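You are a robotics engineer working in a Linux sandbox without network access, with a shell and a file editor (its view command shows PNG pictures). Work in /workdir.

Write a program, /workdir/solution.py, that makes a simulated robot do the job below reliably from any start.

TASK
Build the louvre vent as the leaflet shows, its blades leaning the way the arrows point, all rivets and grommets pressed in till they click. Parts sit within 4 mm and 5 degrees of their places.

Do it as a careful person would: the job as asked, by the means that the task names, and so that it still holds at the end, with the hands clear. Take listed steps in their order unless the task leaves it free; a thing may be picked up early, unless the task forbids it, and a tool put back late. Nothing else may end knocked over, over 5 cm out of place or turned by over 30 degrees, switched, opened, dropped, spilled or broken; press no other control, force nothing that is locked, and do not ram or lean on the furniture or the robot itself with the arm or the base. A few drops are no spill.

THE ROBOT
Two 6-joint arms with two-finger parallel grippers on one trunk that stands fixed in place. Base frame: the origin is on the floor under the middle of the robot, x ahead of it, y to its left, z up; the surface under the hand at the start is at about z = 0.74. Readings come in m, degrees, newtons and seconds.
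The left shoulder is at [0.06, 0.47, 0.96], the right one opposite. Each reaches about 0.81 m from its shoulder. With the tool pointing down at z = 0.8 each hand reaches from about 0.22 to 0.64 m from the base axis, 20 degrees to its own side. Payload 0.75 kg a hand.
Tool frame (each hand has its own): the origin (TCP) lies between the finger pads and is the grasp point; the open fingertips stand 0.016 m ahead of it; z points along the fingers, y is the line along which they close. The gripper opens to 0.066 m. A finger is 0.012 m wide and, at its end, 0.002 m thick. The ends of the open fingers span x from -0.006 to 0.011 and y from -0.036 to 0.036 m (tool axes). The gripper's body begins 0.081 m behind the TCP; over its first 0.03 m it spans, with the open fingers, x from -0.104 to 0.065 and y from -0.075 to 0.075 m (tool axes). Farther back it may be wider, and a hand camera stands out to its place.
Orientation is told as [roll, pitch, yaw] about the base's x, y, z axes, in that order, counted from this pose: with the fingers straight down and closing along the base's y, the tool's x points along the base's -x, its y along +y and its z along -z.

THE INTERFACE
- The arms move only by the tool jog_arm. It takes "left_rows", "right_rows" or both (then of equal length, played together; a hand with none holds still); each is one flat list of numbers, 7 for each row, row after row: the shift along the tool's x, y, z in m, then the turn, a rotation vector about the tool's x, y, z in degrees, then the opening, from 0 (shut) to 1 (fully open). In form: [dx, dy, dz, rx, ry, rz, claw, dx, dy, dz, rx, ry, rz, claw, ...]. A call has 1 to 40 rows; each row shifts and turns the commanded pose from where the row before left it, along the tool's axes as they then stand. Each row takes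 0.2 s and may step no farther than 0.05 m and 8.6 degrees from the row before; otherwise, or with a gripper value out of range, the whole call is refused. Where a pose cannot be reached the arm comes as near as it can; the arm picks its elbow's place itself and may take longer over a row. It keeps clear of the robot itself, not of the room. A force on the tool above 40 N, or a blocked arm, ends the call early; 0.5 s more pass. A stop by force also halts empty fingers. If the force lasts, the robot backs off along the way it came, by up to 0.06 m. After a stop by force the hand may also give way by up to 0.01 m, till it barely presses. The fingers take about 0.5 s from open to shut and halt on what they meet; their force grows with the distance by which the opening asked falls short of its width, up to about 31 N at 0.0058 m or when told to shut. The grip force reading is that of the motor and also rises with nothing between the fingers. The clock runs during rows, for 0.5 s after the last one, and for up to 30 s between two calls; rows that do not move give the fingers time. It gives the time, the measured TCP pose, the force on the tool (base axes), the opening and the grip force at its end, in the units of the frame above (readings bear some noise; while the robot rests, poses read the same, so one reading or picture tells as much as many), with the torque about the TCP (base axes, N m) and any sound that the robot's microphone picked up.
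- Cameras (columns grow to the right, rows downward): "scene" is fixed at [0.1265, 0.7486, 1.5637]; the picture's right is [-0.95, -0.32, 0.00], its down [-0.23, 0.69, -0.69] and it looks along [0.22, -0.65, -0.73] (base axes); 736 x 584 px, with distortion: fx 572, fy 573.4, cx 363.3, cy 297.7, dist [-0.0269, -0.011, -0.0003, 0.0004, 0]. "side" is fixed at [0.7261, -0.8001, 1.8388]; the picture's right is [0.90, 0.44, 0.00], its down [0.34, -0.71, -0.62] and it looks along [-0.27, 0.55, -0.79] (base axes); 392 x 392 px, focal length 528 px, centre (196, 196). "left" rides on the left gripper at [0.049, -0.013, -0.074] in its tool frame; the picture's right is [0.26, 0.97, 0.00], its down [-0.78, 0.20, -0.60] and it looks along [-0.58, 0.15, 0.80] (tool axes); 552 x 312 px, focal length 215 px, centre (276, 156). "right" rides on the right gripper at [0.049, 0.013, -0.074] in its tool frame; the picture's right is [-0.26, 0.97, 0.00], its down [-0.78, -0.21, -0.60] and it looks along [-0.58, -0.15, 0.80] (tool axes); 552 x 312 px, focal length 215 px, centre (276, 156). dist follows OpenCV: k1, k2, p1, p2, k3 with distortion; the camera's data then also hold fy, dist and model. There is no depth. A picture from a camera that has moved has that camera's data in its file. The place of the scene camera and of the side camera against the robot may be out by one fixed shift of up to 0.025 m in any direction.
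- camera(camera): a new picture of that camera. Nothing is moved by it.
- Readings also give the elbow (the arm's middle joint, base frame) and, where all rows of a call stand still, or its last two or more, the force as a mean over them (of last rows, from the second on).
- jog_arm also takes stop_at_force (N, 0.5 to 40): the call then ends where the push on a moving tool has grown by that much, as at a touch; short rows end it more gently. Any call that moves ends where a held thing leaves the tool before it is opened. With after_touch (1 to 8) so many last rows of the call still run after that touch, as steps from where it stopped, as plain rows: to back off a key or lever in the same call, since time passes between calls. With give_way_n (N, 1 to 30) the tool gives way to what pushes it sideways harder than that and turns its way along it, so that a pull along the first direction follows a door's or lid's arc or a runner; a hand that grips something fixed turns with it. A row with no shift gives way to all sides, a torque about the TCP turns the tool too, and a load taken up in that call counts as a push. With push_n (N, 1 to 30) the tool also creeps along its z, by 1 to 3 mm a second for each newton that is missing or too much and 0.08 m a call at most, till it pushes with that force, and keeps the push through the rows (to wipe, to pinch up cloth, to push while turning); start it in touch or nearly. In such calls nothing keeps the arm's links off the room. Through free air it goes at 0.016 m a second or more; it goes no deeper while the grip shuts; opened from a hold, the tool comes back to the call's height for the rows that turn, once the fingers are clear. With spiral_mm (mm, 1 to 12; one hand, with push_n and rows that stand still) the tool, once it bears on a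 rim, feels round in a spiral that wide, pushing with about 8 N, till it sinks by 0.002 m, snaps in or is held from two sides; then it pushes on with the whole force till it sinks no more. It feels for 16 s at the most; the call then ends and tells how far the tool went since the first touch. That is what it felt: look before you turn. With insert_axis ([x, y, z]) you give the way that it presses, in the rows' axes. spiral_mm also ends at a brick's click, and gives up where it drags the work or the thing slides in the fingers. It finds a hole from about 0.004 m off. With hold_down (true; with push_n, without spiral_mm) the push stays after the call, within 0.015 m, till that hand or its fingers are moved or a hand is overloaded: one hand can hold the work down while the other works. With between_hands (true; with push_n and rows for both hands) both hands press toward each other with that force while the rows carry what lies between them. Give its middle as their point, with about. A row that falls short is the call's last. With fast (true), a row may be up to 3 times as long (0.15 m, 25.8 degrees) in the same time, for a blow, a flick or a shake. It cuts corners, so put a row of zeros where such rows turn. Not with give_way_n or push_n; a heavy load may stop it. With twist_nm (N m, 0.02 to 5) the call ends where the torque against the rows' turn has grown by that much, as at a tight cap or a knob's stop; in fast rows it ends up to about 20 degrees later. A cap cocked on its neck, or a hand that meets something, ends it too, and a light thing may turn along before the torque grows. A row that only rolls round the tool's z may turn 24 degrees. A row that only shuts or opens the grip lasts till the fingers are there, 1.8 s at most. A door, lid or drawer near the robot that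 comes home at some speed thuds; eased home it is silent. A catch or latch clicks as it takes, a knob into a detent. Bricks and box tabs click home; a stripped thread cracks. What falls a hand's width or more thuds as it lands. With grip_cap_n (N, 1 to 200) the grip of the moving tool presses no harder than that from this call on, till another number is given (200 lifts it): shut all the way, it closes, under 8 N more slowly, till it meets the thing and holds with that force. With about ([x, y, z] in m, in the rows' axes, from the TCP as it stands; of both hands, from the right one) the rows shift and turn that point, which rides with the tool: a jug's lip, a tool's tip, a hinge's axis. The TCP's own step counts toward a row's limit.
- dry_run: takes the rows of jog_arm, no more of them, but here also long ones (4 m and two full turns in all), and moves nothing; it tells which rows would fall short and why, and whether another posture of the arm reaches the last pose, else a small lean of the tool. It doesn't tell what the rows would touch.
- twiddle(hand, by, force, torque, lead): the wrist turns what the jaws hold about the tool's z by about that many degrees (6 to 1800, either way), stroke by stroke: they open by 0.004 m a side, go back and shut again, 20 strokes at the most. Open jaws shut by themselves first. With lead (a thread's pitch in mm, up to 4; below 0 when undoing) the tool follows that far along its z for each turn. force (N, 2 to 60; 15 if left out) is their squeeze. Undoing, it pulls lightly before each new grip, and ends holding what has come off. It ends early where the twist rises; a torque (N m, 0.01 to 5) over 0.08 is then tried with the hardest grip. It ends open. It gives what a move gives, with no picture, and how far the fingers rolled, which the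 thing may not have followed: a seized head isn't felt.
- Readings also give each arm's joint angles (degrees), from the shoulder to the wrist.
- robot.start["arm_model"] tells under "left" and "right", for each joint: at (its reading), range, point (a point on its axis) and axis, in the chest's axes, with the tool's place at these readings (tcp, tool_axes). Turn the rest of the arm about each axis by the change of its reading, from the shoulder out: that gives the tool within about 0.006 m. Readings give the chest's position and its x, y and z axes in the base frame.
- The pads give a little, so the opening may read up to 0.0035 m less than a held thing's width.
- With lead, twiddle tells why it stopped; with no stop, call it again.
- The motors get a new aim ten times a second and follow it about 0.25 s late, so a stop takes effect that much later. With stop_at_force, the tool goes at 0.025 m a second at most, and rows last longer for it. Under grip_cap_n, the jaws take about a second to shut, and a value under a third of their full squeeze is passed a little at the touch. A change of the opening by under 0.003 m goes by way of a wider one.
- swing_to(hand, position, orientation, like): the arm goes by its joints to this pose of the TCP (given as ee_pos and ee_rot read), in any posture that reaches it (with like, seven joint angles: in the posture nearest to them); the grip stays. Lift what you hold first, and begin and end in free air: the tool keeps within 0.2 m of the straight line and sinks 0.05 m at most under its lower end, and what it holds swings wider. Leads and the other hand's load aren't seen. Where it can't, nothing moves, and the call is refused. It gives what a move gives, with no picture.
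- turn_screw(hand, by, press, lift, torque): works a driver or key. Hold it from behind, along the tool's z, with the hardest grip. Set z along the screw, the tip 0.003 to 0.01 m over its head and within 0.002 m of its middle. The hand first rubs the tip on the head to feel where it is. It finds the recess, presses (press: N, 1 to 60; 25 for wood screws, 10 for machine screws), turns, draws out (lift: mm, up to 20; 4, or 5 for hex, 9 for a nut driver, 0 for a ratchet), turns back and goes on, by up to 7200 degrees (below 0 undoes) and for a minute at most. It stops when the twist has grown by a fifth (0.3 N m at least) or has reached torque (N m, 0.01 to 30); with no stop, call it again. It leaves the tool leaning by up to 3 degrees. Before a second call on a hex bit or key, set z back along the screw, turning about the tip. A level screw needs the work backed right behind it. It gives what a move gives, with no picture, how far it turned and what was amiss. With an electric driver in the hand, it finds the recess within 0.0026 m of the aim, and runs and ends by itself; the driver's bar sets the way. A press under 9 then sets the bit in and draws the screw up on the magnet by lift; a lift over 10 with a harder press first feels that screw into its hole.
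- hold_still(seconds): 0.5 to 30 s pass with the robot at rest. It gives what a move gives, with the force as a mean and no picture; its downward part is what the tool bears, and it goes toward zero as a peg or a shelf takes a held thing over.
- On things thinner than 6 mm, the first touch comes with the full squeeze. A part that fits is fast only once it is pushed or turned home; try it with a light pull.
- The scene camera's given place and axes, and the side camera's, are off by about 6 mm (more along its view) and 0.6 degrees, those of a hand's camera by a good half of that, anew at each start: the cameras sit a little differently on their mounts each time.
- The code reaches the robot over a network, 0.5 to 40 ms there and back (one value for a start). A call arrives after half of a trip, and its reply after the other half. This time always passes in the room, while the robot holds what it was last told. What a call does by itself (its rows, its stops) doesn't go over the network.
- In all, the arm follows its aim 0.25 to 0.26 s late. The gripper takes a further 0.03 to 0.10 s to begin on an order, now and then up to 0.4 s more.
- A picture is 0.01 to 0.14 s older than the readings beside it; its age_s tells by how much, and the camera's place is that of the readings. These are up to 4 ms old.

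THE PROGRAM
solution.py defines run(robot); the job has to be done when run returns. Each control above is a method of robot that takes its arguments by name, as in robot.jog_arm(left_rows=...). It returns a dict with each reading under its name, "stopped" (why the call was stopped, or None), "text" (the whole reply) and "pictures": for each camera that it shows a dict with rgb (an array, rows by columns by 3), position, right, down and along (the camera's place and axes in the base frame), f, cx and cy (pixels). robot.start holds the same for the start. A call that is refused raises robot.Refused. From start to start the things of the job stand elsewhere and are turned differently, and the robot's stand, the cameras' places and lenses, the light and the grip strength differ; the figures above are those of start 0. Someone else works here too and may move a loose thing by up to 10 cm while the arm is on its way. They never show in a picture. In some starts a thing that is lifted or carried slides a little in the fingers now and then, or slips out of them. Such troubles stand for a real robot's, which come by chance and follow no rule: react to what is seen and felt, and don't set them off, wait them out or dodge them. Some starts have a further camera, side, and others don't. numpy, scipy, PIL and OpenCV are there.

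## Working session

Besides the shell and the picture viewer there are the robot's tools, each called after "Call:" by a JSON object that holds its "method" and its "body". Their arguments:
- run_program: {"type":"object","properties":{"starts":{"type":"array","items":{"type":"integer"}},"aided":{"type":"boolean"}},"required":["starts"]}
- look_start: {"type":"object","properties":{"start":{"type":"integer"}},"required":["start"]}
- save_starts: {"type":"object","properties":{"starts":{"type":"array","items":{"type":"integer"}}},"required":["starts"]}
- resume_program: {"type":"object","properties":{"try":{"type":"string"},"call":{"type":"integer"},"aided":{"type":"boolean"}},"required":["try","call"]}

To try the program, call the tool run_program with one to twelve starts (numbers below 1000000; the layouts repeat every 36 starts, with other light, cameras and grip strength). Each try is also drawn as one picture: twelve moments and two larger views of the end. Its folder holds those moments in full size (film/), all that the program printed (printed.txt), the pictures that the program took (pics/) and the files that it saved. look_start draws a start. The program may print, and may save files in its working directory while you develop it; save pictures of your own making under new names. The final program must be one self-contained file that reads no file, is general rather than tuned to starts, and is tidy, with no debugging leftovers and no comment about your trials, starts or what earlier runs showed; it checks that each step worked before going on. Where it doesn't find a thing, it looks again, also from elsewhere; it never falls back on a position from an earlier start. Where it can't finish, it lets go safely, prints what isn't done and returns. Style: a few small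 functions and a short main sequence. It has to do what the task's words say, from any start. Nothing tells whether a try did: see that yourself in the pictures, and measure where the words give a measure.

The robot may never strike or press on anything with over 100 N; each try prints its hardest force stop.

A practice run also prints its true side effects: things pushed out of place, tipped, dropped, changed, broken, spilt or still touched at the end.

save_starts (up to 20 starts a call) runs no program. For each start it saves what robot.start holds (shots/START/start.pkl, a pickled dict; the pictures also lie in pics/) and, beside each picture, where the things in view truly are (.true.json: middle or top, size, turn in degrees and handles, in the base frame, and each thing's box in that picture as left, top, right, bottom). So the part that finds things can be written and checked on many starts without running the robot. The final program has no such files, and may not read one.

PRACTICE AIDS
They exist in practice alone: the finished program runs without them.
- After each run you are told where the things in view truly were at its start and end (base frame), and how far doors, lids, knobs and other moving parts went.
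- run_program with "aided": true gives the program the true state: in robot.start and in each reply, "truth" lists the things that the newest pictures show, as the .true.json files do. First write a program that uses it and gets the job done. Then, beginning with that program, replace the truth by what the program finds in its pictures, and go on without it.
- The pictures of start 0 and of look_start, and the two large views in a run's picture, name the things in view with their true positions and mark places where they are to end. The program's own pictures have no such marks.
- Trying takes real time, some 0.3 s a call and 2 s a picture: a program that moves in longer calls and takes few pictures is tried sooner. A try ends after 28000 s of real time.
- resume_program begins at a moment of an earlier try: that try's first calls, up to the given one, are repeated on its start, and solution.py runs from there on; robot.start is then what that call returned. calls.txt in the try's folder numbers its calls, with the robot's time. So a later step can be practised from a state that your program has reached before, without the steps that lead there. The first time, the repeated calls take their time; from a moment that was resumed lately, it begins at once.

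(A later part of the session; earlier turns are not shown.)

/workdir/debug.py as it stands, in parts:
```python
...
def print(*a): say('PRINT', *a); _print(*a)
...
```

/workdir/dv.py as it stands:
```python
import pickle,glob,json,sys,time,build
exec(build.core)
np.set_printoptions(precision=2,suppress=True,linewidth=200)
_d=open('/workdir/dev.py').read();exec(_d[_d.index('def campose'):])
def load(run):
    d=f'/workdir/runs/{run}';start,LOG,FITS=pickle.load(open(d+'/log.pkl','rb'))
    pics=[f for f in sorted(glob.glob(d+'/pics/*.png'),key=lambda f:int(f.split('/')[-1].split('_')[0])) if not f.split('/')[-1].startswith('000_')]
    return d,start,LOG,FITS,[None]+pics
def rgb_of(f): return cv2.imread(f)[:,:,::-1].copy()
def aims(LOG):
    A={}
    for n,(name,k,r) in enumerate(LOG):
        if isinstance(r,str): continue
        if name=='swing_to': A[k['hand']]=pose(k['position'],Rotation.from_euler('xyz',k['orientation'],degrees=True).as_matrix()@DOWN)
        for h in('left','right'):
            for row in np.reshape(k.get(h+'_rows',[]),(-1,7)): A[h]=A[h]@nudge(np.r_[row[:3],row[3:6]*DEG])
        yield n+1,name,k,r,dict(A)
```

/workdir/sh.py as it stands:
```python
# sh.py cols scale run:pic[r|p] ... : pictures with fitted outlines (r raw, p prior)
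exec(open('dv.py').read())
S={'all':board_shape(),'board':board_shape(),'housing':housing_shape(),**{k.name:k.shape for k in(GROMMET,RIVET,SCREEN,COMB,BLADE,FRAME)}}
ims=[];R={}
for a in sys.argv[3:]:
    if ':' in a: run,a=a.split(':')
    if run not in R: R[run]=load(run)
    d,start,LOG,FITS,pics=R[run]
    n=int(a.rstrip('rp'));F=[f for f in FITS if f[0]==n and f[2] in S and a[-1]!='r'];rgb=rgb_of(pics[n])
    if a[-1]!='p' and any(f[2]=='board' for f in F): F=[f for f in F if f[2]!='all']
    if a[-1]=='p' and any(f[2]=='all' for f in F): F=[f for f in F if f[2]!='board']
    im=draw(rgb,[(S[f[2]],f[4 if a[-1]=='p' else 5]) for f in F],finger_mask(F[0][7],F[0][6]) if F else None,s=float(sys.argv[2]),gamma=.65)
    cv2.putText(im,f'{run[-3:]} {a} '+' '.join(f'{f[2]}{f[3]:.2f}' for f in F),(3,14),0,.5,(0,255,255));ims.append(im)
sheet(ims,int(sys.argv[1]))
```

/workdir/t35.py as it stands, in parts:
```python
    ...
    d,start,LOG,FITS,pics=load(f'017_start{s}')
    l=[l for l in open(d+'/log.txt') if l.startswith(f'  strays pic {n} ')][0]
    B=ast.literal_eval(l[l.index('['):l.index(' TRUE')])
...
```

View /workdir/tmp/a.png

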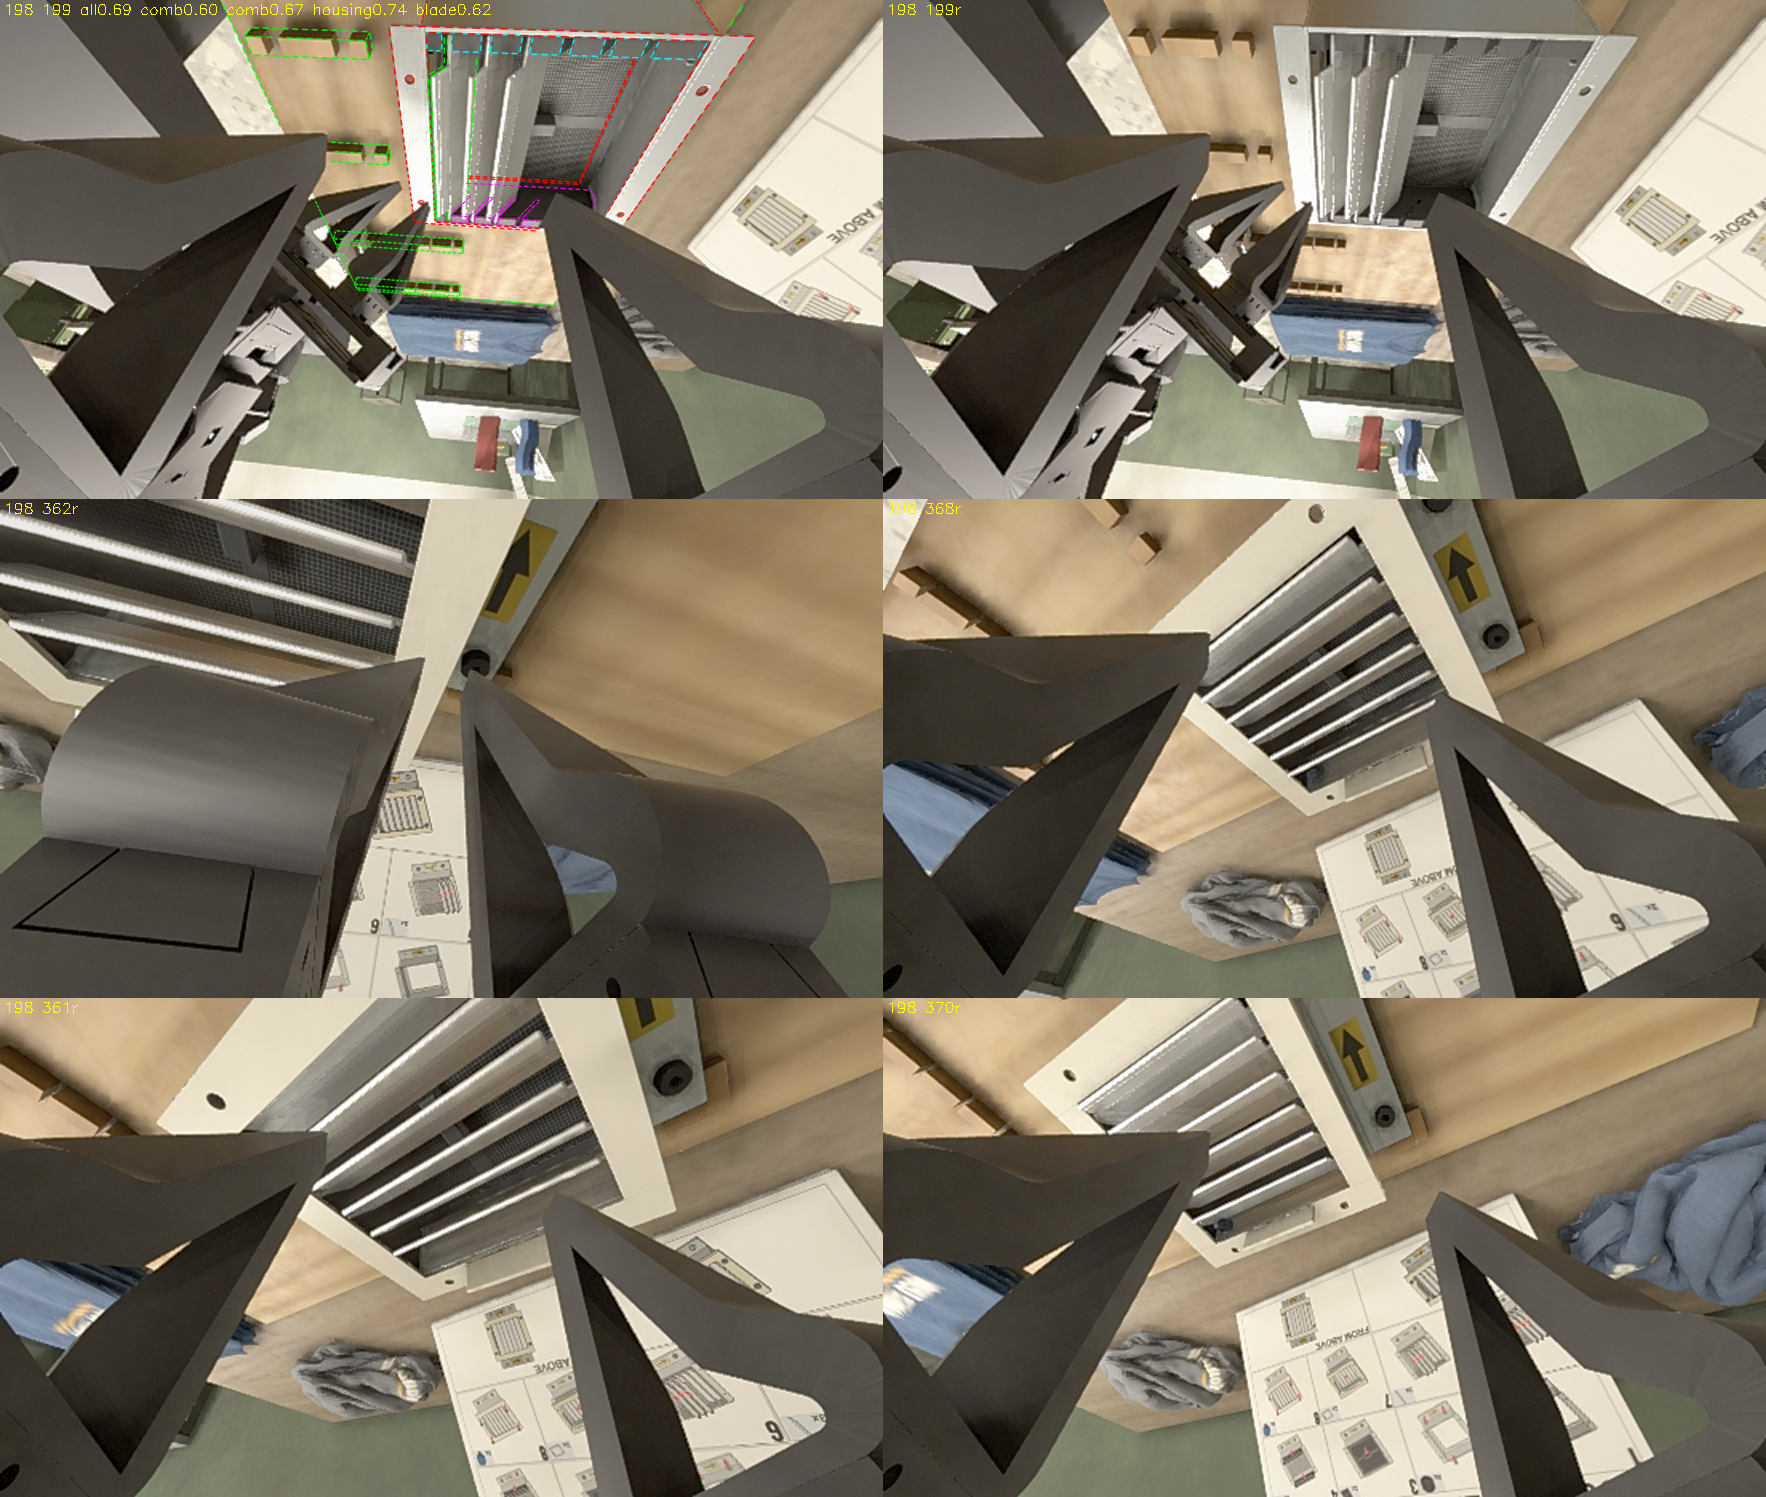

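```bash
cd /workdir; grep -H -A3 -e "nosnap" runs/0*/log.txt | grep -e nosnap -e "^runs.*TROUBLE" -e "sits" | sed 's/runs\///; s/\/log.txt//' | cut -c1-110; python3 -c "
from PIL import Image
im=Image.open('runs/021_start198/film.png');print(im.size)"; ls runs/021_start198/film; grep "pic 3[67][0-9] . frame" runs/021_start198/log.txt | cut -c1-90
```

```text
017_start41:  nosnap lag 2.0
017_start41-TROUBLE [call 454 t867] put the grommet does not click
017_start48:  nosnap lag 1.3
017_start53:  nosnap lag 0.8
017_start53:  nosnap lag 0.9
018_start109:  nosnap lag 0.4
018_start109:  nosnap lag 2.7
018_start134:  nosnap lag 0.4
018_start134:  nosnap lag 0.6
018_start137:  nosnap lag 7.1
018_start137:  nosnap lag 7.3
018_start137:  nosnap lag 7.5
018_start137:  nosnap lag 0.8
019_start147:  nosnap lag 0.6
019_start149:  nosnap lag 0.8
019_start156:  nosnap lag 3.4
019_start157:  nosnap lag 0.7
019_start178:  nosnap lag 0.7
021_start193:  nosnap lag 0.7
021_start197:  nosnap lag 1.9
021_start198:  nosnap lag 6.2
021_start198-TROUBLE [call 923 t1253] put the rivet does not click
021_start203:  nosnap lag 0.7
(1280, 1000)
00_0s.png
01_58s.png
02_111s.png
03_182s.png
04_293s.png
05_455s.png
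06_630s.png
07_827s.png
08_1027s.png
09_1270s.png
10_1570s.png
11_1921s.png
    pic 360 r frame q0.72 [ 1.8  0.2  1.7 -0.4  1.6 -0.7]
    pic 361 l frame q0.72 [ 1.4  1.  -1.   0.2  0.5  0.4]
    pic 362 l frame q0.73 [ 0.   0.5  1.8  0.1 -0.1 -0.8]
    pic 363 r frame q0.54 [-0.1  0.4 -0.4 -0.3 -0.3 -0.4]
    pic 365 r frame q0.58/0.59 [ 0.1 -0.1 -0.9  0.1 -0.7  0.1]
    pic 366 r frame q0.65 [ 0.5 -0.2  0.4  0.1  0.6  0.1]
    pic 367 r frame q0.63/0.67 [-0.2 -0.1  0.4  0.2  0.3  0.1]
    pic 368 l frame q0.75 [-0.3  0.1 -0.   0.   0.2  0.4]
    pic 369 r frame q0.76 [ 0.  -0.1 -0.   0.1 -0.1 -0.1]
    pic 370 l frame q0.72 [-0.2  0.  -0.1 -0.   0.1  0.1]
    pic 371 l frame q0.74 [-0.1  0.1 -0.3  0.   0.   0.1]
    pic 372 r frame q0.67 [-0.  -0.1  0.1  0.  -0.  -0. ]
    pic 373 r frame q0.68 [ 0.  -0.6 -0.7  0.1 -0.2  0.1]
    pic 374 l frame q0.73 [-0.2 -0.   0.1 -0.1 -0.1  0.1]
    pic 376 l frame q0.73 [-0.1  0.2  0.1 -0.1  0.   0. ]
    pic 377 l frame q0.71 [-0.1  0.1  0.2 -0.  -0.1 -0. ]
    pic 379 l frame q0.75 [-0.1 -0.  -0.1  0.   0.1  0.1]
```

```bash
cd /workdir; grep -B12 -A14 -e "nosnap lag 7.1" runs/018_start137/log.txt | grep -v "pic .* all" | sed 's/  */ /g' | cut -c1-140; echo ...; grep -e "nosnap" -e "^sits.*frame" -e "^sits.*rivet" -e lined runs/018_start137/log.txt | tail -22 | sed 's/  */ /g' | cut -c1-120; grep -B8 -A8 -e "nosnap lag 3.4" runs/019_start156/log.txt | grep -v "pic .* all" | sed 's/  */ /g' | cut -c1-140
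```

```text
 pic 406 l frame q0.73 [-0.1 -0.1 -0. 0. -0. 0. ]
 pic 406 l rivet q0.61/0.60 [ 0. 0.1 0. 0.5 -0.4 0. ]
 lined [call 1155 t1544] [ 1.1 -0.5 1.6 -0.1 0. -0.1] aside [0. 0.] waist -54
 at 8 lag 1.7 [ 1.5 -1.7 1.7 -0.3 -0.2 -0.1] F [ 2. -2. 2.]
 at 5 lag 3.7 [ 1.6 -2. 3.6 -0.4 -0.2 -0. ] F [ 1. -1. 8.]
 pic 407 l frame q0.72 [ 0.2 -0.2 0. 0. -0. 0. ]
 pic 407 l rivet q0.54/0.55 [ 0. -0. -0. 0.8 -0.2 -0. ]
 at 5 lag 2.7 [ 1.8 -1.3 2.7 -0.2 0.2 0.2] F [ 3. -3. 12.]
 pic 408 l frame q0.71 [ 0.1 -0.1 0. 0. 0. 0. ]
 pic 408 l rivet q0.62/0.61 [ 0. 0. 0.5 1.1 -0.2 -0. ]
 nosnap lag 7.1
cramped -> [call 1167 t1554] False [ 0.2 -0.4 0.1 0.5 -1.6 -0.7]
 pic 409 l frame q0.73 [-0. 0. -0. 0. 0. 0.]
 pic 409 l rivet q0.66 [-0. 0.1 0.2 0.9 0. -0. ]
 lined [call 1170 t1557] [-1.2 -0. 0.4 0.1 0.1 0.1] aside [-0.4 0.4] waist -54
 at 8 lag 1.4 [ 1.2 -1.4 1.1 -0.1 0. 0.1] F [-0. -1. 2.]
 at 5 lag 2.9 [ 1.6 -1.9 2.8 -0.5 -0.2 -0.1] F [ 1. -1. 8.]
 pic 410 l frame q0.71 [ 0. -0.1 -0. -0. 0. 0.1]
 pic 410 l rivet q0.60/0.60 [ 0. 0. -0.2 0.4 -0.1 -0. ]
 at 5 lag 2.5 [ 1.8 -1.6 2.4 -0.2 0. -0.3] F [ 1. 1. 11.]
 pic 411 l frame q0.72 [ 0.1 -0. -0. -0. 0. 0. ]
 pic 411 l rivet q0.65 [ 0. 0. 0.7 1.4 -0.3 -0. ]
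...
 lined [call 1007 t1344] [-0.5 -0.6 0.1 -0.1 0.2 -0.1] aside [0. 0.] waist 37
sits -> [call 1016 t1352] True rivet [ 0.6 -0.6 -0.3 -0.1 0. 0. ]
 lined [call 1042 t1399] [ 2.2 -2.5 6.2 -0.6 -0.4 0.3] aside [0. 0.] waist -60
 lined [call 1053 t1411] [ 1.4 -2.9 6.2 -0.7 -0.4 0. ] aside [-0.4 0.4] waist -61
 lined [call 1071 t1430] [ 0.5 -1.7 0.7 -0.2 -0.1 -0. ] aside [ 0.1 -0.8] waist -61
 lined [call 1090 t1452] [ 2.4 -2.5 6.3 -1. -0.4 0.1] aside [0.6 0.8] waist -60
sits -> [call 1101 t1463] True rivet [-0.3 -0.1 -0.7 0. -0. 0. ]
 lined [call 1116 t1490] [ 0.1 -0.6 -0.1 -0.1 0.1 0.3] aside [0. 0.] waist -41
 lined [call 1126 t1500] [0.1 0.5 0.6 0. 0. 0.1] aside [-0.4 0.4] waist -41
sits -> [call 1134 t1510] True rivet [-0.3 0.3 -0.2 -0.1 -0.1 0. ]
 lined [call 1155 t1544] [ 1.1 -0.5 1.6 -0.1 0. -0.1] aside [0. 0.] waist -54
 nosnap lag 7.1
 lined [call 1170 t1557] [-1.2 -0. 0.4 0.1 0.1 0.1] aside [-0.4 0.4] waist -54
 nosnap lag 7.3
 lined [call 1187 t1574] [ 0.3 -0.6 1. 0.1 0.1 0.2] aside [ 0.1 -0.8] waist -54
 lined [call 1195 t1581] [ 0.6 1.7 -0.3 0.1 -0. 0.1] aside [0.6 0.8] waist -54
 nosnap lag 7.5
 lined [call 1214 t1600] [-0.2 -2.5 2.1 -0.4 -0.3 -0.2] aside [-1.2 -0.2] waist -54
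 lined [call 1223 t1609] [ 1.7 -1.2 -1. -0. 0. -0.2] aside [ 1.1 -0.7] waist -54
 lined [call 1230 t1615] [-0.3 1.4 1.3 -0.1 0.1 -0.1] aside [-0.4 1.4] waist -54
 nosnap lag 0.8
sits -> [call 1252 t1641] True rivet [ 0.1 -0.1 0.2 -0.1 -0.1 0. ]
 pic 307 l frame q0.73 [ 0.3 -0. 0.1 -0. 0. -0.1]
 pic 307 l rivet q0.70 [ 0.1 -0. -0.1 0.1 0.6 0. ]
 lined [call 830 t1311] [ 0.1 0.9 -0.6 0.1 0. 0. ] aside [0. 0.] waist -45
 at 8 lag 0.9 [-0.3 0.6 0.8 -0.1 0.2 0. ] F [-1. 2. 2.]
 at 5 lag 2.0 [ 0.6 -1.6 2. -0.2 0.1 0.1] F [-6. 7. 1.]
 pic 308 l frame q0.70 [ 0.2 0. -0. 0. 0.1 -0. ]
 pic 308 l rivet q0.62/0.62 [ 0.1 0. -0.1 0. 0.2 -0. ]
 nosnap lag 3.4
thumb [call 840 t1321] 
 ! call 849 t1334.2 None heard: snap
 pic 309 l frame q0.74 [ 0. 0.1 0.2 0. 0.1 -0.1]
 pic 309 l rivet q0.69 [ 0.4 0. 0.5 0. 0. -0. ]
 sitlag 0.5
sits -> [call 852 t1337] True rivet [0.3 0. 0.5 0. 0. 0. ]
next_move -> [call 852 t1337] rivet left cost 0.9 lean 10>10 from [-149.8 245. 14.1] to [-93.7 -61.7 12. ] final True
```

View /workdir/runs/021_start198/film.png

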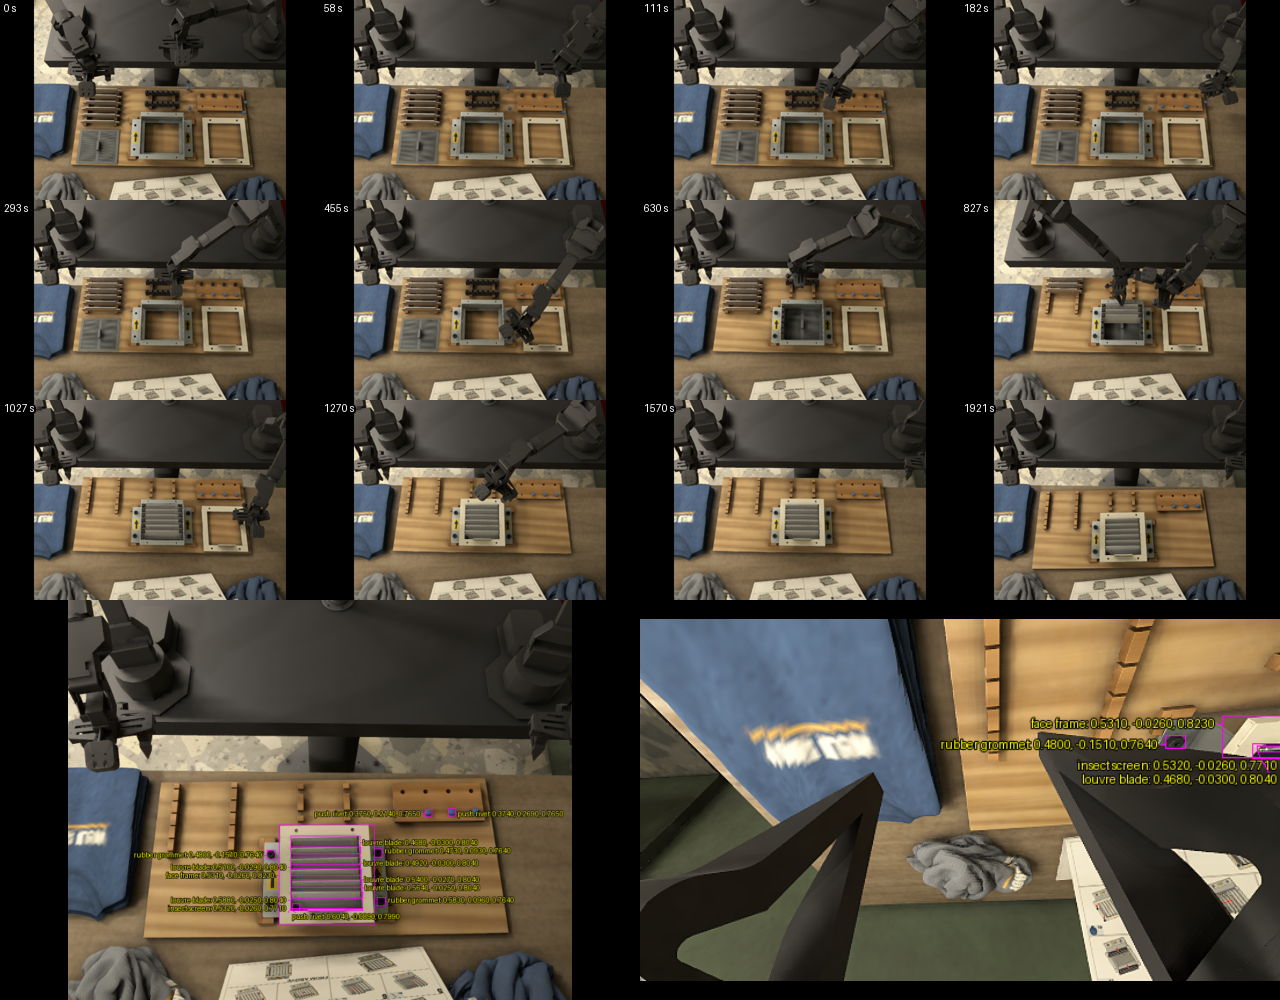

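```bash
cd /workdir; grep -e "^next_leg" -e "^pull" -e "^slide_board" -e TROUBLE -e PRINT -e "^find_housing" -e "^orient" -e "^take_hold.*board" runs/021_start199/log.txt | sed 's/  */ /g' | cut -c1-150; tail -12 runs/021_start199/log.txt | cut -c1-140; head -30 runs/021_start199/log.txt | cut -c1-150
```

```text
orient -> [call 12 t33] housing -1
orient -> [call 23 t76] frame -159
TROUBLE [call 69 t165] pick the rivet is not where it was
PRINT the rivet is not where it was; that was attempt 1
TROUBLE [call 132 t315] pick the rivet is not where it was
PRINT the rivet is not where it was; that was attempt 1
next_leg -> [call 243 t521] right rail [-181.3 -54.7 21. ] leg [-60.5 -0.6 0. ] left [-112.5 -2.5 0. -0. -0. -0. ]
take_hold -> [call 251 t540] True board opening 14.2 err [-0.6 -0.3 0.3 0. 0. -0.1] q [39.7 33.3 99.5 3.5 45.5 38.4]
pull -> [call 261 t549] [-60.5 -0.6 0. ] F [ 2.2 0.1 -5.1]
next_leg -> [call 265 t556] right rail [-181.3 54.7 21. ] leg [-53.3 2.7 0. ] left [-61.4 5.2 -0. -0. -0. 1.8]
take_hold -> [call 271 t566] True board opening 14.0 err [-0. 0.4 0.2 0.1 -0.1 -0.1] q [53.2 40. 86.2 3.1 52. 53.9]
pull -> [call 280 t574] [-53.3 2.7 0. ] F [-1. -2.6 -6.1]
next_leg -> [call 284 t581] right rail [-181.3 -54.7 21. ] leg [-20. 0.3 0. ] left [-20.1 -0. -0. -0. -0. -0.1]
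take_hold -> [call 291 t591] True board opening 13.6 err [-0. -0.2 -0.5 0.1 -0.2 0.1] q [ 48.7 24.7 116.2 3.1 37.3 47.7]
pull -> [call 296 t596] [-20. 0.3 0. ] F [1.8 1.2 4.1]
slide_board -> [call 300 t603] [-3.9 3.4 -0. -0. -0. 1. ] board [ 466.8 -145.7 752.1] -2.0
slide_board -> [call 300 t603] [-3.9 3.4 -0. -0. -0. 1. ] board [ 466.8 -145.7 752.1] -2.0
next_leg -> [call 974 t1538] right rail [-181.3 -54.7 21. ] leg [68.9 3.4 0. ] left [106.9 8.4 0.1 -0. 0. 1.1]
take_hold -> [call 982 t1559] True board opening 14.1 err [-0. -0.1 -0.4 0.1 -0.2 0. ] q [ 51.1 23.2 119.1 3.2 35.9 51.1]
pull -> [call 993 t1570] [68.9 3.4 0. ] F [-2.9 -0.9 4.2]
next_leg -> [call 997 t1576] right rail [-181.3 54.7 21. ] leg [32.3 -1.6 0. ] left [39.6 -5.6 -0. -0. 0. -0.8]
take_hold -> [call 1005 t1589] True board opening 14.0 err [ 0.1 0.1 -0.3 -0.1 -0.2 -0. ] q [53.4 40.8 84.4 3.2 52.8 51.7]
pull -> [call 1012 t1596] [32.3 -1.6 0. ] F [4.1 4.7 4. ]
slide_board -> [call 1016 t1602] [ 4.2 6.2 -0.1 -0. 0. -0.1] board [ 569.3 -148.4 751.3] -0.9
    pic 348 r all q0.53/0.53 [ 3.9 -4.8  0.7  0.  -0.2 -1.5]
    pic 348 r frame q0.60 [ 0.1 -0.1  0.3  0.  -0.2  0. ]
next_leg -> [call 997 t1576] right rail [-181.3   54.7   21. ] leg [32.3 -1.6  0. ] left [39.6 -5.6 -0.  -0.   0.  -0.8]
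    pic 349 r all q0.49/0.49 [-3.3  0.2  2.  -0.1 -0.4 -0.1]
    pic 349 r frame q0.52 [-0.  -0.   0.3  0.  -0.  -0. ]
    pic 350 r all q0.50/0.51 [-0.6  0.5 -1.2  0.   0.3  0. ]
    pic 350 r frame q0.40 [0. 0. 0. 0. 0. 0.]
take_hold -> [call 1005 t1589] True board opening 14.0 err [ 0.1  0.1 -0.3 -0.1 -0.2 -0. ] q [53.4 40.8 84.4  3.2 52.8 51.7]
pull -> [call 1012 t1596] [32.3 -1.6  0. ] F [4.1 4.7 4. ]
    pic 351 r all q0.49/0.49 [ 2.9  2.8  0.7 -0.1 -0.2  1.1]
    pic 351 r frame q0.59 [-0.1  0.1  0.4 -0.  -0.2 -0. ]
slide_board -> [call 1016 t1602] [ 4.2  6.2 -0.1 -0.   0.  -0.1] board [ 569.3 -148.4  751.3] -0.9
    pic 1 l all q0.79 [-3.2 -0.3 -1.8 -0.1  0.   0. ]
    pic 2 r all q0.78 [-0.7  0.8  0.9 -0.  -0.1 -0. ]
    best pic 3 q0.71 (array([ 564.4, -111. ,  727.5]), array([-0. , -0.1,  1. ]), -7)
    pic 3 l all q0.70 [ 0.1 -1.5  2.7  0.2  0.1 -0.1]
    pic 4 l all q0.71 [ 6.1  6.6 -2.1  0.6  0.1  0.1]
    pic 4 l housing q0.71 [-0.   0.1 -0.1  0.   0.   0. ]
    odds pic 4 176.2 q0.71 [-0.   0.2 -0. ] 1.0 -113
    odds pic 4 169.7 q0.71 [-0.   0.2 -0. ] 1.0 -113
    pic 5 r all q0.71 [ 9.4 31.2 10.1  3.6  0.   3.6]
    pic 5 r housing q0.70 [ 0.7 -0.  -0.6  0.1 -0.   0.1]
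    odds pic 5 153.1 q0.70 [ 0.2  0.2 -0.1] 1.0 -114
    odds pic 5 142.8 q0.70 [ 0.2  0.2 -0.1] 1.0 -114
orient -> [call 12 t33] housing -1
    pic 6 l all q0.71 [-2.8 -3.  -1.8  0.1  0.5 -0.6]
    pic 7 r all q0.70 [-0.3  1.9 -0.3  0.2  0.1  0.1]
seek [call 18 t59] frame
    pic 8 l all q0.69 [-1.4  0.4 -2.   0.6  0.1 -0.1]
    best pic 8 q0.73 (array([589.5, 236.7, 752.3]), array([0., 0., 1.]), -160)
    pic 8 l frame q0.73 [-0.1 -0.  -0.1 -0.   0.1 -0. ]
seek -> [call 21 t70] [[4.0, 381.0, -1.0, 1.0, -160]]
    pic 9 l all q0.76 [-0.8  0.9  1.2 -0.1 -0.   0. ]
    pic 9 l frame q0.72 [ 0.2 -0.2  0.2  0.2  0.  -0. ]
    odds pic 9 191.4 q0.72 [  4.3 381.4  -0.7] 1.0 81
    odds pic 9 160.2 q0.72 [  4.3 381.4  -0.7] 1.0 81
orient -> [call 23 t76] frame -159
seek [call 23 t76] rivet
    pic 10 l all q0.72 [-2.3 -2.2  1.1 -0.3  0.1 -0.2]
  strays pic 10 [[-251, 247, 8], [80, 214, 8], [40, 207, 8], [-214, 117, 8]] TRUE []
identify [call 25 t81] [-250.9  246.5    7.8]
    pic 11 l all q0.70 [ 1.  -0.3 -1.3  0.1 -0.   0.2]
```

```bash
cd /workdir; cat src/i_find.py; sed -n 60,169p src/f_belief.py
```

```text
# ---------------------------------------------------------------- finding things

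def viewpoints(arm, point, distance, slants, headings):
    """Poses of the hand from which its camera sees a point between the open fingers, at these slants and facing these ways."""
    camera = MOUNTS[arm.hand][:3, 3]
    spot = camera + distance * unit(FINGERTIP + 0.02 * Z - camera)
    return [hand_pose(point, toward, slant - 22, toward) @ pose(-spot * far) for far in (1, 1.3, 1.7, 2.2) for slant in slants for toward in headings]


def look_at(cell, point, distance, slant=7, aside=0):
    """Takes a picture of a point with the nearer hand's camera, slanting by at least so many degrees and turned aside if it can."""
    arm = min(cell.arms, key=lambda arm: np.linalg.norm(point - SHOULDERS[arm.hand]) - 0.03 * arm.side)
    outward = heading(point - SHOULDERS[arm.hand])
    poses = [T for headings in ([outward + aside] if aside else [0, outward], [outward])
             for T in viewpoints(arm, point, distance, range(slant, 60, 7), headings)]
    arm.claw = 1.0
    arm.travel(max(poses, key=lambda T: min(arm.margin(T), arm.room(T, FULL_OPENING) - 15, 5)))
    arm.look()
    return arm.view


def watch(arm, point):
    """Brings a hand's camera to look in from its own side while the other hand works at a point."""
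    def ease(T):
        apart = HAND_SHAPE.distance(carry(inv(arm.other().pose()) @ T, hand_points(FULL_OPENING))) / MM
        return min(arm.margin(T), arm.room(T, FULL_OPENING) - 25, apart - 50, 5)

    arm.claw, arm.parked = 1.0, False
    arm.move(max(viewpoints(arm, point, 0.28, (43, 50, 36, 57), -arm.side * np.array([95, 85, 105, 70, 55, 40])), key=ease))


def calibrate(arm):
    """Takes up a known pose and learns the camera's place on the hand from the fingers."""
    arm.swing(joints_for(arm.hand, hand_pose((0.36, arm.side * 0.17, 1.04), 0, 15)))
    view = View(arm)
    view.blocked[:] = False
    view.fit(finger_outline(arm.opening), lambda: inv(arm.mount.value))


def find_housing(cell, anchor):
    """Finds the housing, and with it the place of what it rides on: the table with the board, or the board alone."""
    places = flat_places(cell.board.pose(), (0.15, 0.2), range(-12, 13, 4))
    for (x, y), arm in itertools.product(((0.42, 0.1), (0.5, 0.15), (0.38, 0)), cell.arms):
        arm.travel(hand_pose((x, arm.side * y, 1.02), -arm.side * 20, 22, -arm.side * 40))
        view = View(arm)
        quality, T = view.best_of(cell.housing, view.likeliest(cell.housing.shape, places, 6), doubt_of([10, 10, 8], 3))
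        if quality > FOUND:
            level = pose((*T[:2, 3], cell.board.pose()[2, 3]), turn(Z * heading(T[:3, 0]) * DEG))
            anchor.place.value = anchor.place.value @ inv(anchor.pose()) @ level @ inv(cell.housing.pose()) @ anchor.pose()
            anchor.loosen([25, 25, 0.1], [0.01, 0.01, 4])
            cell.belief.measure(lambda: view.place_of(cell.housing), inv(arm.eye()) @ T, doubt_of(2, 0.5))
            if view.locate():
                return
    raise Trouble("the housing was not found")


def orient(cell, thing, mark):
    """Tells which way round a thing lies that looks alike after half a turn, but for a mark at this place (mm) on it."""
    odds = 0
    for side, distance in ((1, 0.2), (-1, 0.2), (1, 0.15), (-1, 0.15)):
        view = look_at(cell, carry(thing.pose(), np.array(mark) * [side, side, 1] * MM), distance, 25)
        if view.sees(thing):
            odds += view.odds(thing, thing.pose()) - view.odds(thing, thing.pose() @ spin(Z, 180))
        if abs(odds) > 8:
            break
    if odds < 0:
        thing.place.reset(thing.place.value @ spin(Z, 180), doubt_of([1, 1, 0.5], [0.2, 0.2, 0.4]))


def rest_poses(cell, pin, eye, point):
    """How a pin may stick in a hole or rest on something, if its head is seen along the ray from the eye through the point."""
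    shape, half = pin.shape, pin.shape.height / 2
    stances = [(level, 0, half) for level in (FOOT, PLATE, FRAME_TOP)]
    for level, tilt in itertools.product((TABLE, 0, FOOT, 12, PLATE, FRAME_TOP), shape.tilts):
        sine, cosine = np.sin(tilt * DEG), np.cos(tilt * DEG)
        stances.append((level, tilt, max(shape.radius * sine + half * abs(cosine), (shape.stem + half) * cosine)))
    for level, tilt, height in stances:
        head = eye + (point - eye) * (cell.board.pose()[2, 3] + (level + height) * MM - eye[2]) / (point - eye)[2]
        under, over = head + np.c_[5 * np.array(SIGNS), np.full(4, -1.2 - height)] * MM, head[None] + Z * (1.2 - height) * MM
        if abs(head[2] - point[2]) < 0.03 and cell.clearance(under) < 0 < cell.clearance(over, [cell.table]):
            for yaw in range(0, 360, 20 if tilt % 180 else 360):
                yield pose(head) @ spin(Z, yaw) @ spin(Y, tilt) @ at(0, 0, -half)


def level_doubt(T, mm, degrees):
    """The doubt of a part at the pose T, told along and about the room's axes."""
    return moved_doubt(pose(axes=T[:3, :3].T), doubt_of(mm, degrees))


def strays(view, pin):
    """Blobs of a pin's tint, low down or on top of the housing, that have ground under them and are no part of a known thing."""
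    cell, eye = view.cell, view.arm.eye()[:3, 3]
    known = [carry(other.pose(), Z * 5 * MM) - eye for other in cell.things if other.shape is pin.shape and not other.lost()]
    for height, ground in ((8, TABLE), (FRAME_TOP + 8, RIM)):
        for point in view.blobs(height, *pin.kind.tint):
            ray = unit(eye - point)
            borne = cell.clearance(point[None] + Z * (ground - height) * MM) < 3 * MM
            in_the_open = cell.clearance(point + ray * np.arange(12, 120, 2)[:, None] * MM) > 0
            if borne and in_the_open and all(np.linalg.norm(np.cross(ray, other)) > 11 * MM for other in known):
                yield point


def identify(cell, pin, point):
    """Has a close look at a blob from two sides, and takes it for the pin if it has its shape."""
    def refit(odds, quality, start, leeway):
        found, T = view.best_of(pin, [start], level_doubt(start, [1.5, 1.5, 0.5], [0.5, 0.5, 7]))
        return odds + view.odds(pin, T) - (np.linalg.norm((T - start)[:3, 3]) / leeway) ** 2 / 2, quality + found / 2, T

    view = look_at(cell, point, 0.14, 30, 30)
    near = [blob for blob in strays(view, pin) if np.linalg.norm(blob - point) < 0.03]
    if not near:
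        return False
    point = min(near, key=lambda blob: np.linalg.norm(blob - point))
    fits = sorted([refit(0, 0, T, 5 * MM) for T in rest_poses(cell, pin, view.arm.eye()[:3, 3], point)], key=lambda fit: -fit[0])
    fits = [fit for fit in fits[:8] if 2 * fit[1] > SEEN]
    if not fits:
        return False
    view = look_at(cell, fits[0][2][:3, 3], 0.14, 30, -30)
    _, quality, T = max([refit(*fit, 1.6 * MM) for fit in fits], key=lambda fit: fit[0])
    if quality > FOUND:
        ground = cell.board if cell.board.shape.distance(carry(inv(cell.board.pose()), [T[:3, 3] * [1, 1, 0] + Z * 0.747])) < 4 * MM else cell.table
        pin.hand_over(ground, inv(ground.pose()) @ T, level_doubt(T, [2, 2, 0.8], [0.5, 0.5, 5]))
        view.sees(pin)
    return quality > FOUND


def spot(view, part, point):
    """Looks in one picture for a part that rests on its foot, turned any way, near a point."""
    board = view.cell.board
    places = flat_places(pose((*point[:2], board.pose()[2, 3])), (0.12, 0.12), range(0, 180, 4))
    for twin in [other for other in view.cell.things if other.shape is part.shape and not other.lost()]:
        places = places[np.abs(carry(inv(twin.pose()), places[:, :3, 3])[:, 0]) > 0.012]
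    poses, doubt = view.likeliest(part.shape, places, 3), doubt_of([5, 5, 3], [2, 2, 3])
    quality, T = view.best_of(part, [T @ spin(Z, yaw) for T in poses for yaw in (0, 90, 180, 270)], doubt)
    if quality > FOUND:
        part.hand_over(board, inv(board.pose()) @ T, doubt)
        view.sees(part)


def seek(cell, *parts):
    """Finds what it can of some lost parts of one kind, looking first where they were last and then all over the work place."""
    first = np.r_[parts[0].pose()[:2, 3], cell.board.pose()[2, 3]]
    points, dismissed = carry(cell.board.pose(), [(x, y, 0) for x in (-0.21, -0.08, 0.08) for y in (-0.28, 0.05, 0.36)]), []
    for point in [first, *sorted(points, key=lambda point: np.linalg.norm(point - first))]:
        missing = [part for part in parts if part.lost()]
        if not missing:
            return
        view = look_at(cell, point, 0.36)
        if not missing[0].kind.is_pin:
            spot(view, missing[0], point)
            continue
        blobs = [blob for blob in strays(view, missing[0]) if all(np.linalg.norm(blob - other) > 0.015 for other in dismissed)]
        for blob in blobs[:6]:
            if missing and identify(cell, missing[0], blob):
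                missing.pop(0)
            else:
                dismissed.append(blob)


def find(cell, part):
    """Makes sure that a part's place is known. If no rack holds it, or after a mishap with it, it is looked at anew."""
    loose = part.kind in (SCREEN, FRAME)
    if (loose or part.tried) and not part.lost():
        part.place.fade(1, level_doubt(part.pose(), [9, 9, 1] if loose else [3, 3, 1], [1, 1, 3]))
        if part.kind.is_pin or look_at(cell, part.pose()[:3, 3], 0.26 if loose else 0.2).sees(part) < FOUND:
            part.lose(cell)
    if part.lost():
        seek(cell, part)
        if part.lost():
            raise Trouble(f"the {part.name} was not found")
        if part.kind is FRAME:
            orient(cell, part, (81, 0, 20))
        self.fade(0, doubt)

    def fade(self, keep, doubt):
        self.belief.doubt[self.slot] *= keep
        self.belief.doubt[:, self.slot] *= keep
        self.belief.doubt[self.slot, self.slot] += doubt

    def bump(self, change):
        self.value = self.value + change if self.value.ndim == 1 else self.value @ nudge(change)


class Thing:
    """Something with a shape. Its place is told in the frame of what carries it: another thing, a hand or the room."""

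    def __init__(self, cell, name, shape, carrier, place, doubt):
        self.name, self.shape, self.carrier, self.place = name, shape, carrier, Guess(cell.belief, place, doubt)
        cell.things.append(self)

    def pose(self):
        return self.carrier.pose() @ self.place.value if self.carrier else self.place.value

    def loosen(self, mm, degrees, about=np.eye(4)):
        self.place.fade(1, moved_doubt(about, doubt_of(mm, degrees)))


class View:
    """One picture from a hand's camera."""

    def __init__(self, arm):
        picture = arm.cell.robot.camera(camera=arm.hand)["pictures"][arm.hand]
        axes = Rotation.from_matrix(np.array([picture[key] for key in ("right", "down", "along")]).T).as_matrix()
        arm.note(pose(picture["position"], axes) @ inv(MOUNTS[arm.hand]))
        self.arm, self.cell, self.image = arm, arm.cell, edge_image(picture["rgb"])
        self.blocked, self.located = finger_mask(arm.mount.value, arm.opening), False

    def place_of(self, thing):
        return inv(self.arm.eye()) @ thing.pose()

    def outline(self, thing, T):
        """The pieces of a thing's edges that should show if it has the pose T in the room."""
        others = [(other.shape, other.pose()) for other in self.cell.things if other.carrier and other is not thing]
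        others, to_camera = others + [(HAND_SHAPE, self.arm.other().pose())], inv(self.arm.eye())
        return in_sight(thing.shape, to_camera @ T, [(shape, to_camera @ place) for shape, place in others])

    def odds(self, thing, T):
        """Log odds of the picture's edges if a thing has the pose T in the room."""
        probes = Probes(self.image, self.blocked, self.outline(thing, T), inv(self.arm.eye()) @ T, 4)
        return probes.weight @ probes.evidence[:, 6:11].max(1) if probes.count else 0

    def fit(self, outline, function, slack=(), size_doubt=0.0):
        """Matches an outline that is expected at the camera-frame pose function(), and learns from it. Gives the quality, or 0.

        If the match is not clear, it is tried again with the slack, and that fit is taken if it is much better."""
        belief, best, lesson, bar = self.cell.belief, 0, None, SEEN
        prior, slopes = belief.linearise(function)
        ray = np.r_[inv(prior)[:3, 3] * size_doubt, 0, 0, 0]
        for doubt in [belief.doubt] + [belief.widened(slack)] * bool(slack):
            before = slopes @ doubt @ slopes.T + doubt_of(0.2, 0.1) + np.outer(ray, ray)
            T, after, quality = match(self.image, self.blocked, outline, prior, before)
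            if quality > bar:
                best, lesson, belief.doubt = quality, (before, gap(prior, T), after), doubt
            if quality > CLEAR:
                break
            bar = max(0.6, quality + 0.11)
        if lesson:
            belief.update(slopes, *lesson)
        return best

    def sees(self, thing, *slack):
        return self.fit(self.outline(thing, thing.pose()), lambda: self.place_of(thing), slack, thing.shape.size_doubt)

    def locate(self):
        """Learns where the camera is from all the landmarks and the pins that sit in them at once."""
        board = self.cell.board
        things = self.cell.landmarks + [pin for pin in self.cell.grommets + self.cell.rivets if pin.seated]
        whole = np.concatenate([carry(inv(board.pose()) @ thing.pose(), self.outline(thing, thing.pose())) for thing in things])
        self.located = self.fit(whole, lambda: self.place_of(board), [(self.arm.flex, doubt_of(5, 1))]) > 0
        return self.located

    def best_of(self, thing, poses, doubt):
        """The quality and the fitted pose of the best of some poses in the room."""
        fits = [match(self.image, self.blocked, self.outline(thing, T), inv(self.arm.eye()) @ T, doubt) for T in poses]
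        return max(((quality, self.arm.eye() @ T) for T, _, quality in fits), key=lambda fit: fit[0], default=(0, None))

    def likeliest(self, shape, poses, count):
        """A few unlike ones out of very many poses in the room."""
        order, chosen = np.argsort(-sweep(self.image, self.blocked, shape, inv(self.arm.eye()) @ poses)), []
        while len(order) and len(chosen) < count:
            chosen.append(poses[order[0]])
            order = order[np.abs(poses[order] - chosen[-1])[:, :3].reshape(-1, 12) @ np.tile([0.05, 0.05, 0.05, 1], 3) > 0.02]
        return chosen

    def blobs(self, height, tint, least):
        """Points at a height (mm) over the board where something small has more of this tint than what is round it, bluest first."""
        xs, ys = np.meshgrid(np.arange(0.16, 0.8, 0.002), np.arange(-0.6, 0.66, 0.002))
        points = np.dstack([xs, ys, np.full_like(xs, self.cell.board.pose()[2, 3] + height * MM)])
        pixels = project(carry(inv(self.arm.eye()), points)).astype(np.float32)
        flat = cv2.GaussianBlur(cv2.remap(self.image, pixels, None, cv2.INTER_LINEAR, borderMode=cv2.BORDER_REPLICATE), (0, 0), 1.7)
        tone, unseen = flat @ np.float32(tint), cv2.remap(self.blocked.view(np.uint8), pixels, None, cv2.INTER_NEAREST, borderValue=1)
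        around = np.sort([np.roll(tone, (round(10 * np.sin(a)), round(10 * np.cos(a))), (0, 1)) for a in np.arange(10) * np.pi / 5], 0)
        score = np.pad(np.where(unseen | (tone < least), 0, tone - around[-3])[10:-10, 10:-10], 10)
        peaks = (score > 0.52) & (score == cv2.dilate(score, np.ones((13, 13))))
        return points[peaks][np.argsort(flat[peaks][:, 1])]


def flat_places(middle, reach, yaws, step=0.006):
    """A grid of poses round the pose middle, shifted and turned in the level plane."""
    shifts = [shift(x, y) for x in np.arange(-reach[0], reach[0] + 1e-6, step) for y in np.arange(-reach[1], reach[1] + 1e-6, step)]
    turned = [pose(middle[:3, 3], turn(Z * yaw * DEG) @ middle[:3, :3]) for yaw in yaws]
    return (np.array(shifts)[:, None] @ np.array(turned)).reshape(-1, 4, 4)
```

```bash
cd /workdir; export OMP_NUM_THREADS=1; tail -26 runs/021_start199/log.txt | head -16| cut -c1-120; python3 sh.py 2 1.5 021_start199:345 346 347 348 350 351
```

```text
  at 5 lag 1.1 [ 0.4 -1.3  0.8 -0.3 -0.2  0.1] F [-0. -2.  2.]
  ! call 967 t1529.5 None heard: snap
    pic 345 l all q0.70 [ 0.3 -0.2  0.2 -0.1 -0.  -0. ]
    pic 345 l frame q0.73 [-0.   0.   0.1 -0.  -0.  -0.1]
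    pic 345 l rivet q0.69 [-0.  -1.2 -0.1  0.1 -0.1  0. ]
  sitlag 0.9
sits -> [call 972 t1535] True rivet [-0.  -1.2 -0.1  0.1 -0.1  0. ]
next_leg -> [call 974 t1538] right rail [-181.3  -54.7   21. ] leg [68.9  3.4  0. ] left [106.9   8.4   0.1  -0.    0.  
    pic 346 r all q0.70 [-0.6  0.3  0.6 -0.   0.1  0.1]
    pic 346 r frame q0.69 [-0.1 -0.3 -0.   0.  -0.  -0.1]
    pic 347 r all q0.67 [-0.3  0.2 -0.3 -0.   0.1  0. ]
    pic 347 r frame q0.70 [-0.1 -0.1  0.   0.  -0.   0. ]
take_hold -> [call 982 t1559] True board opening 14.1 err [-0.  -0.1 -0.4  0.1 -0.2  0. ] q [ 51.1  23.2 119.1   3.2  35
pull -> [call 993 t1570] [68.9  3.4  0. ] F [-2.9 -0.9  4.2]
    pic 348 r all q0.53/0.53 [ 3.9 -4.8  0.7  0.  -0.2 -1.5]
    pic 348 r frame q0.60 [ 0.1 -0.1  0.3  0.  -0.2  0. ]
```

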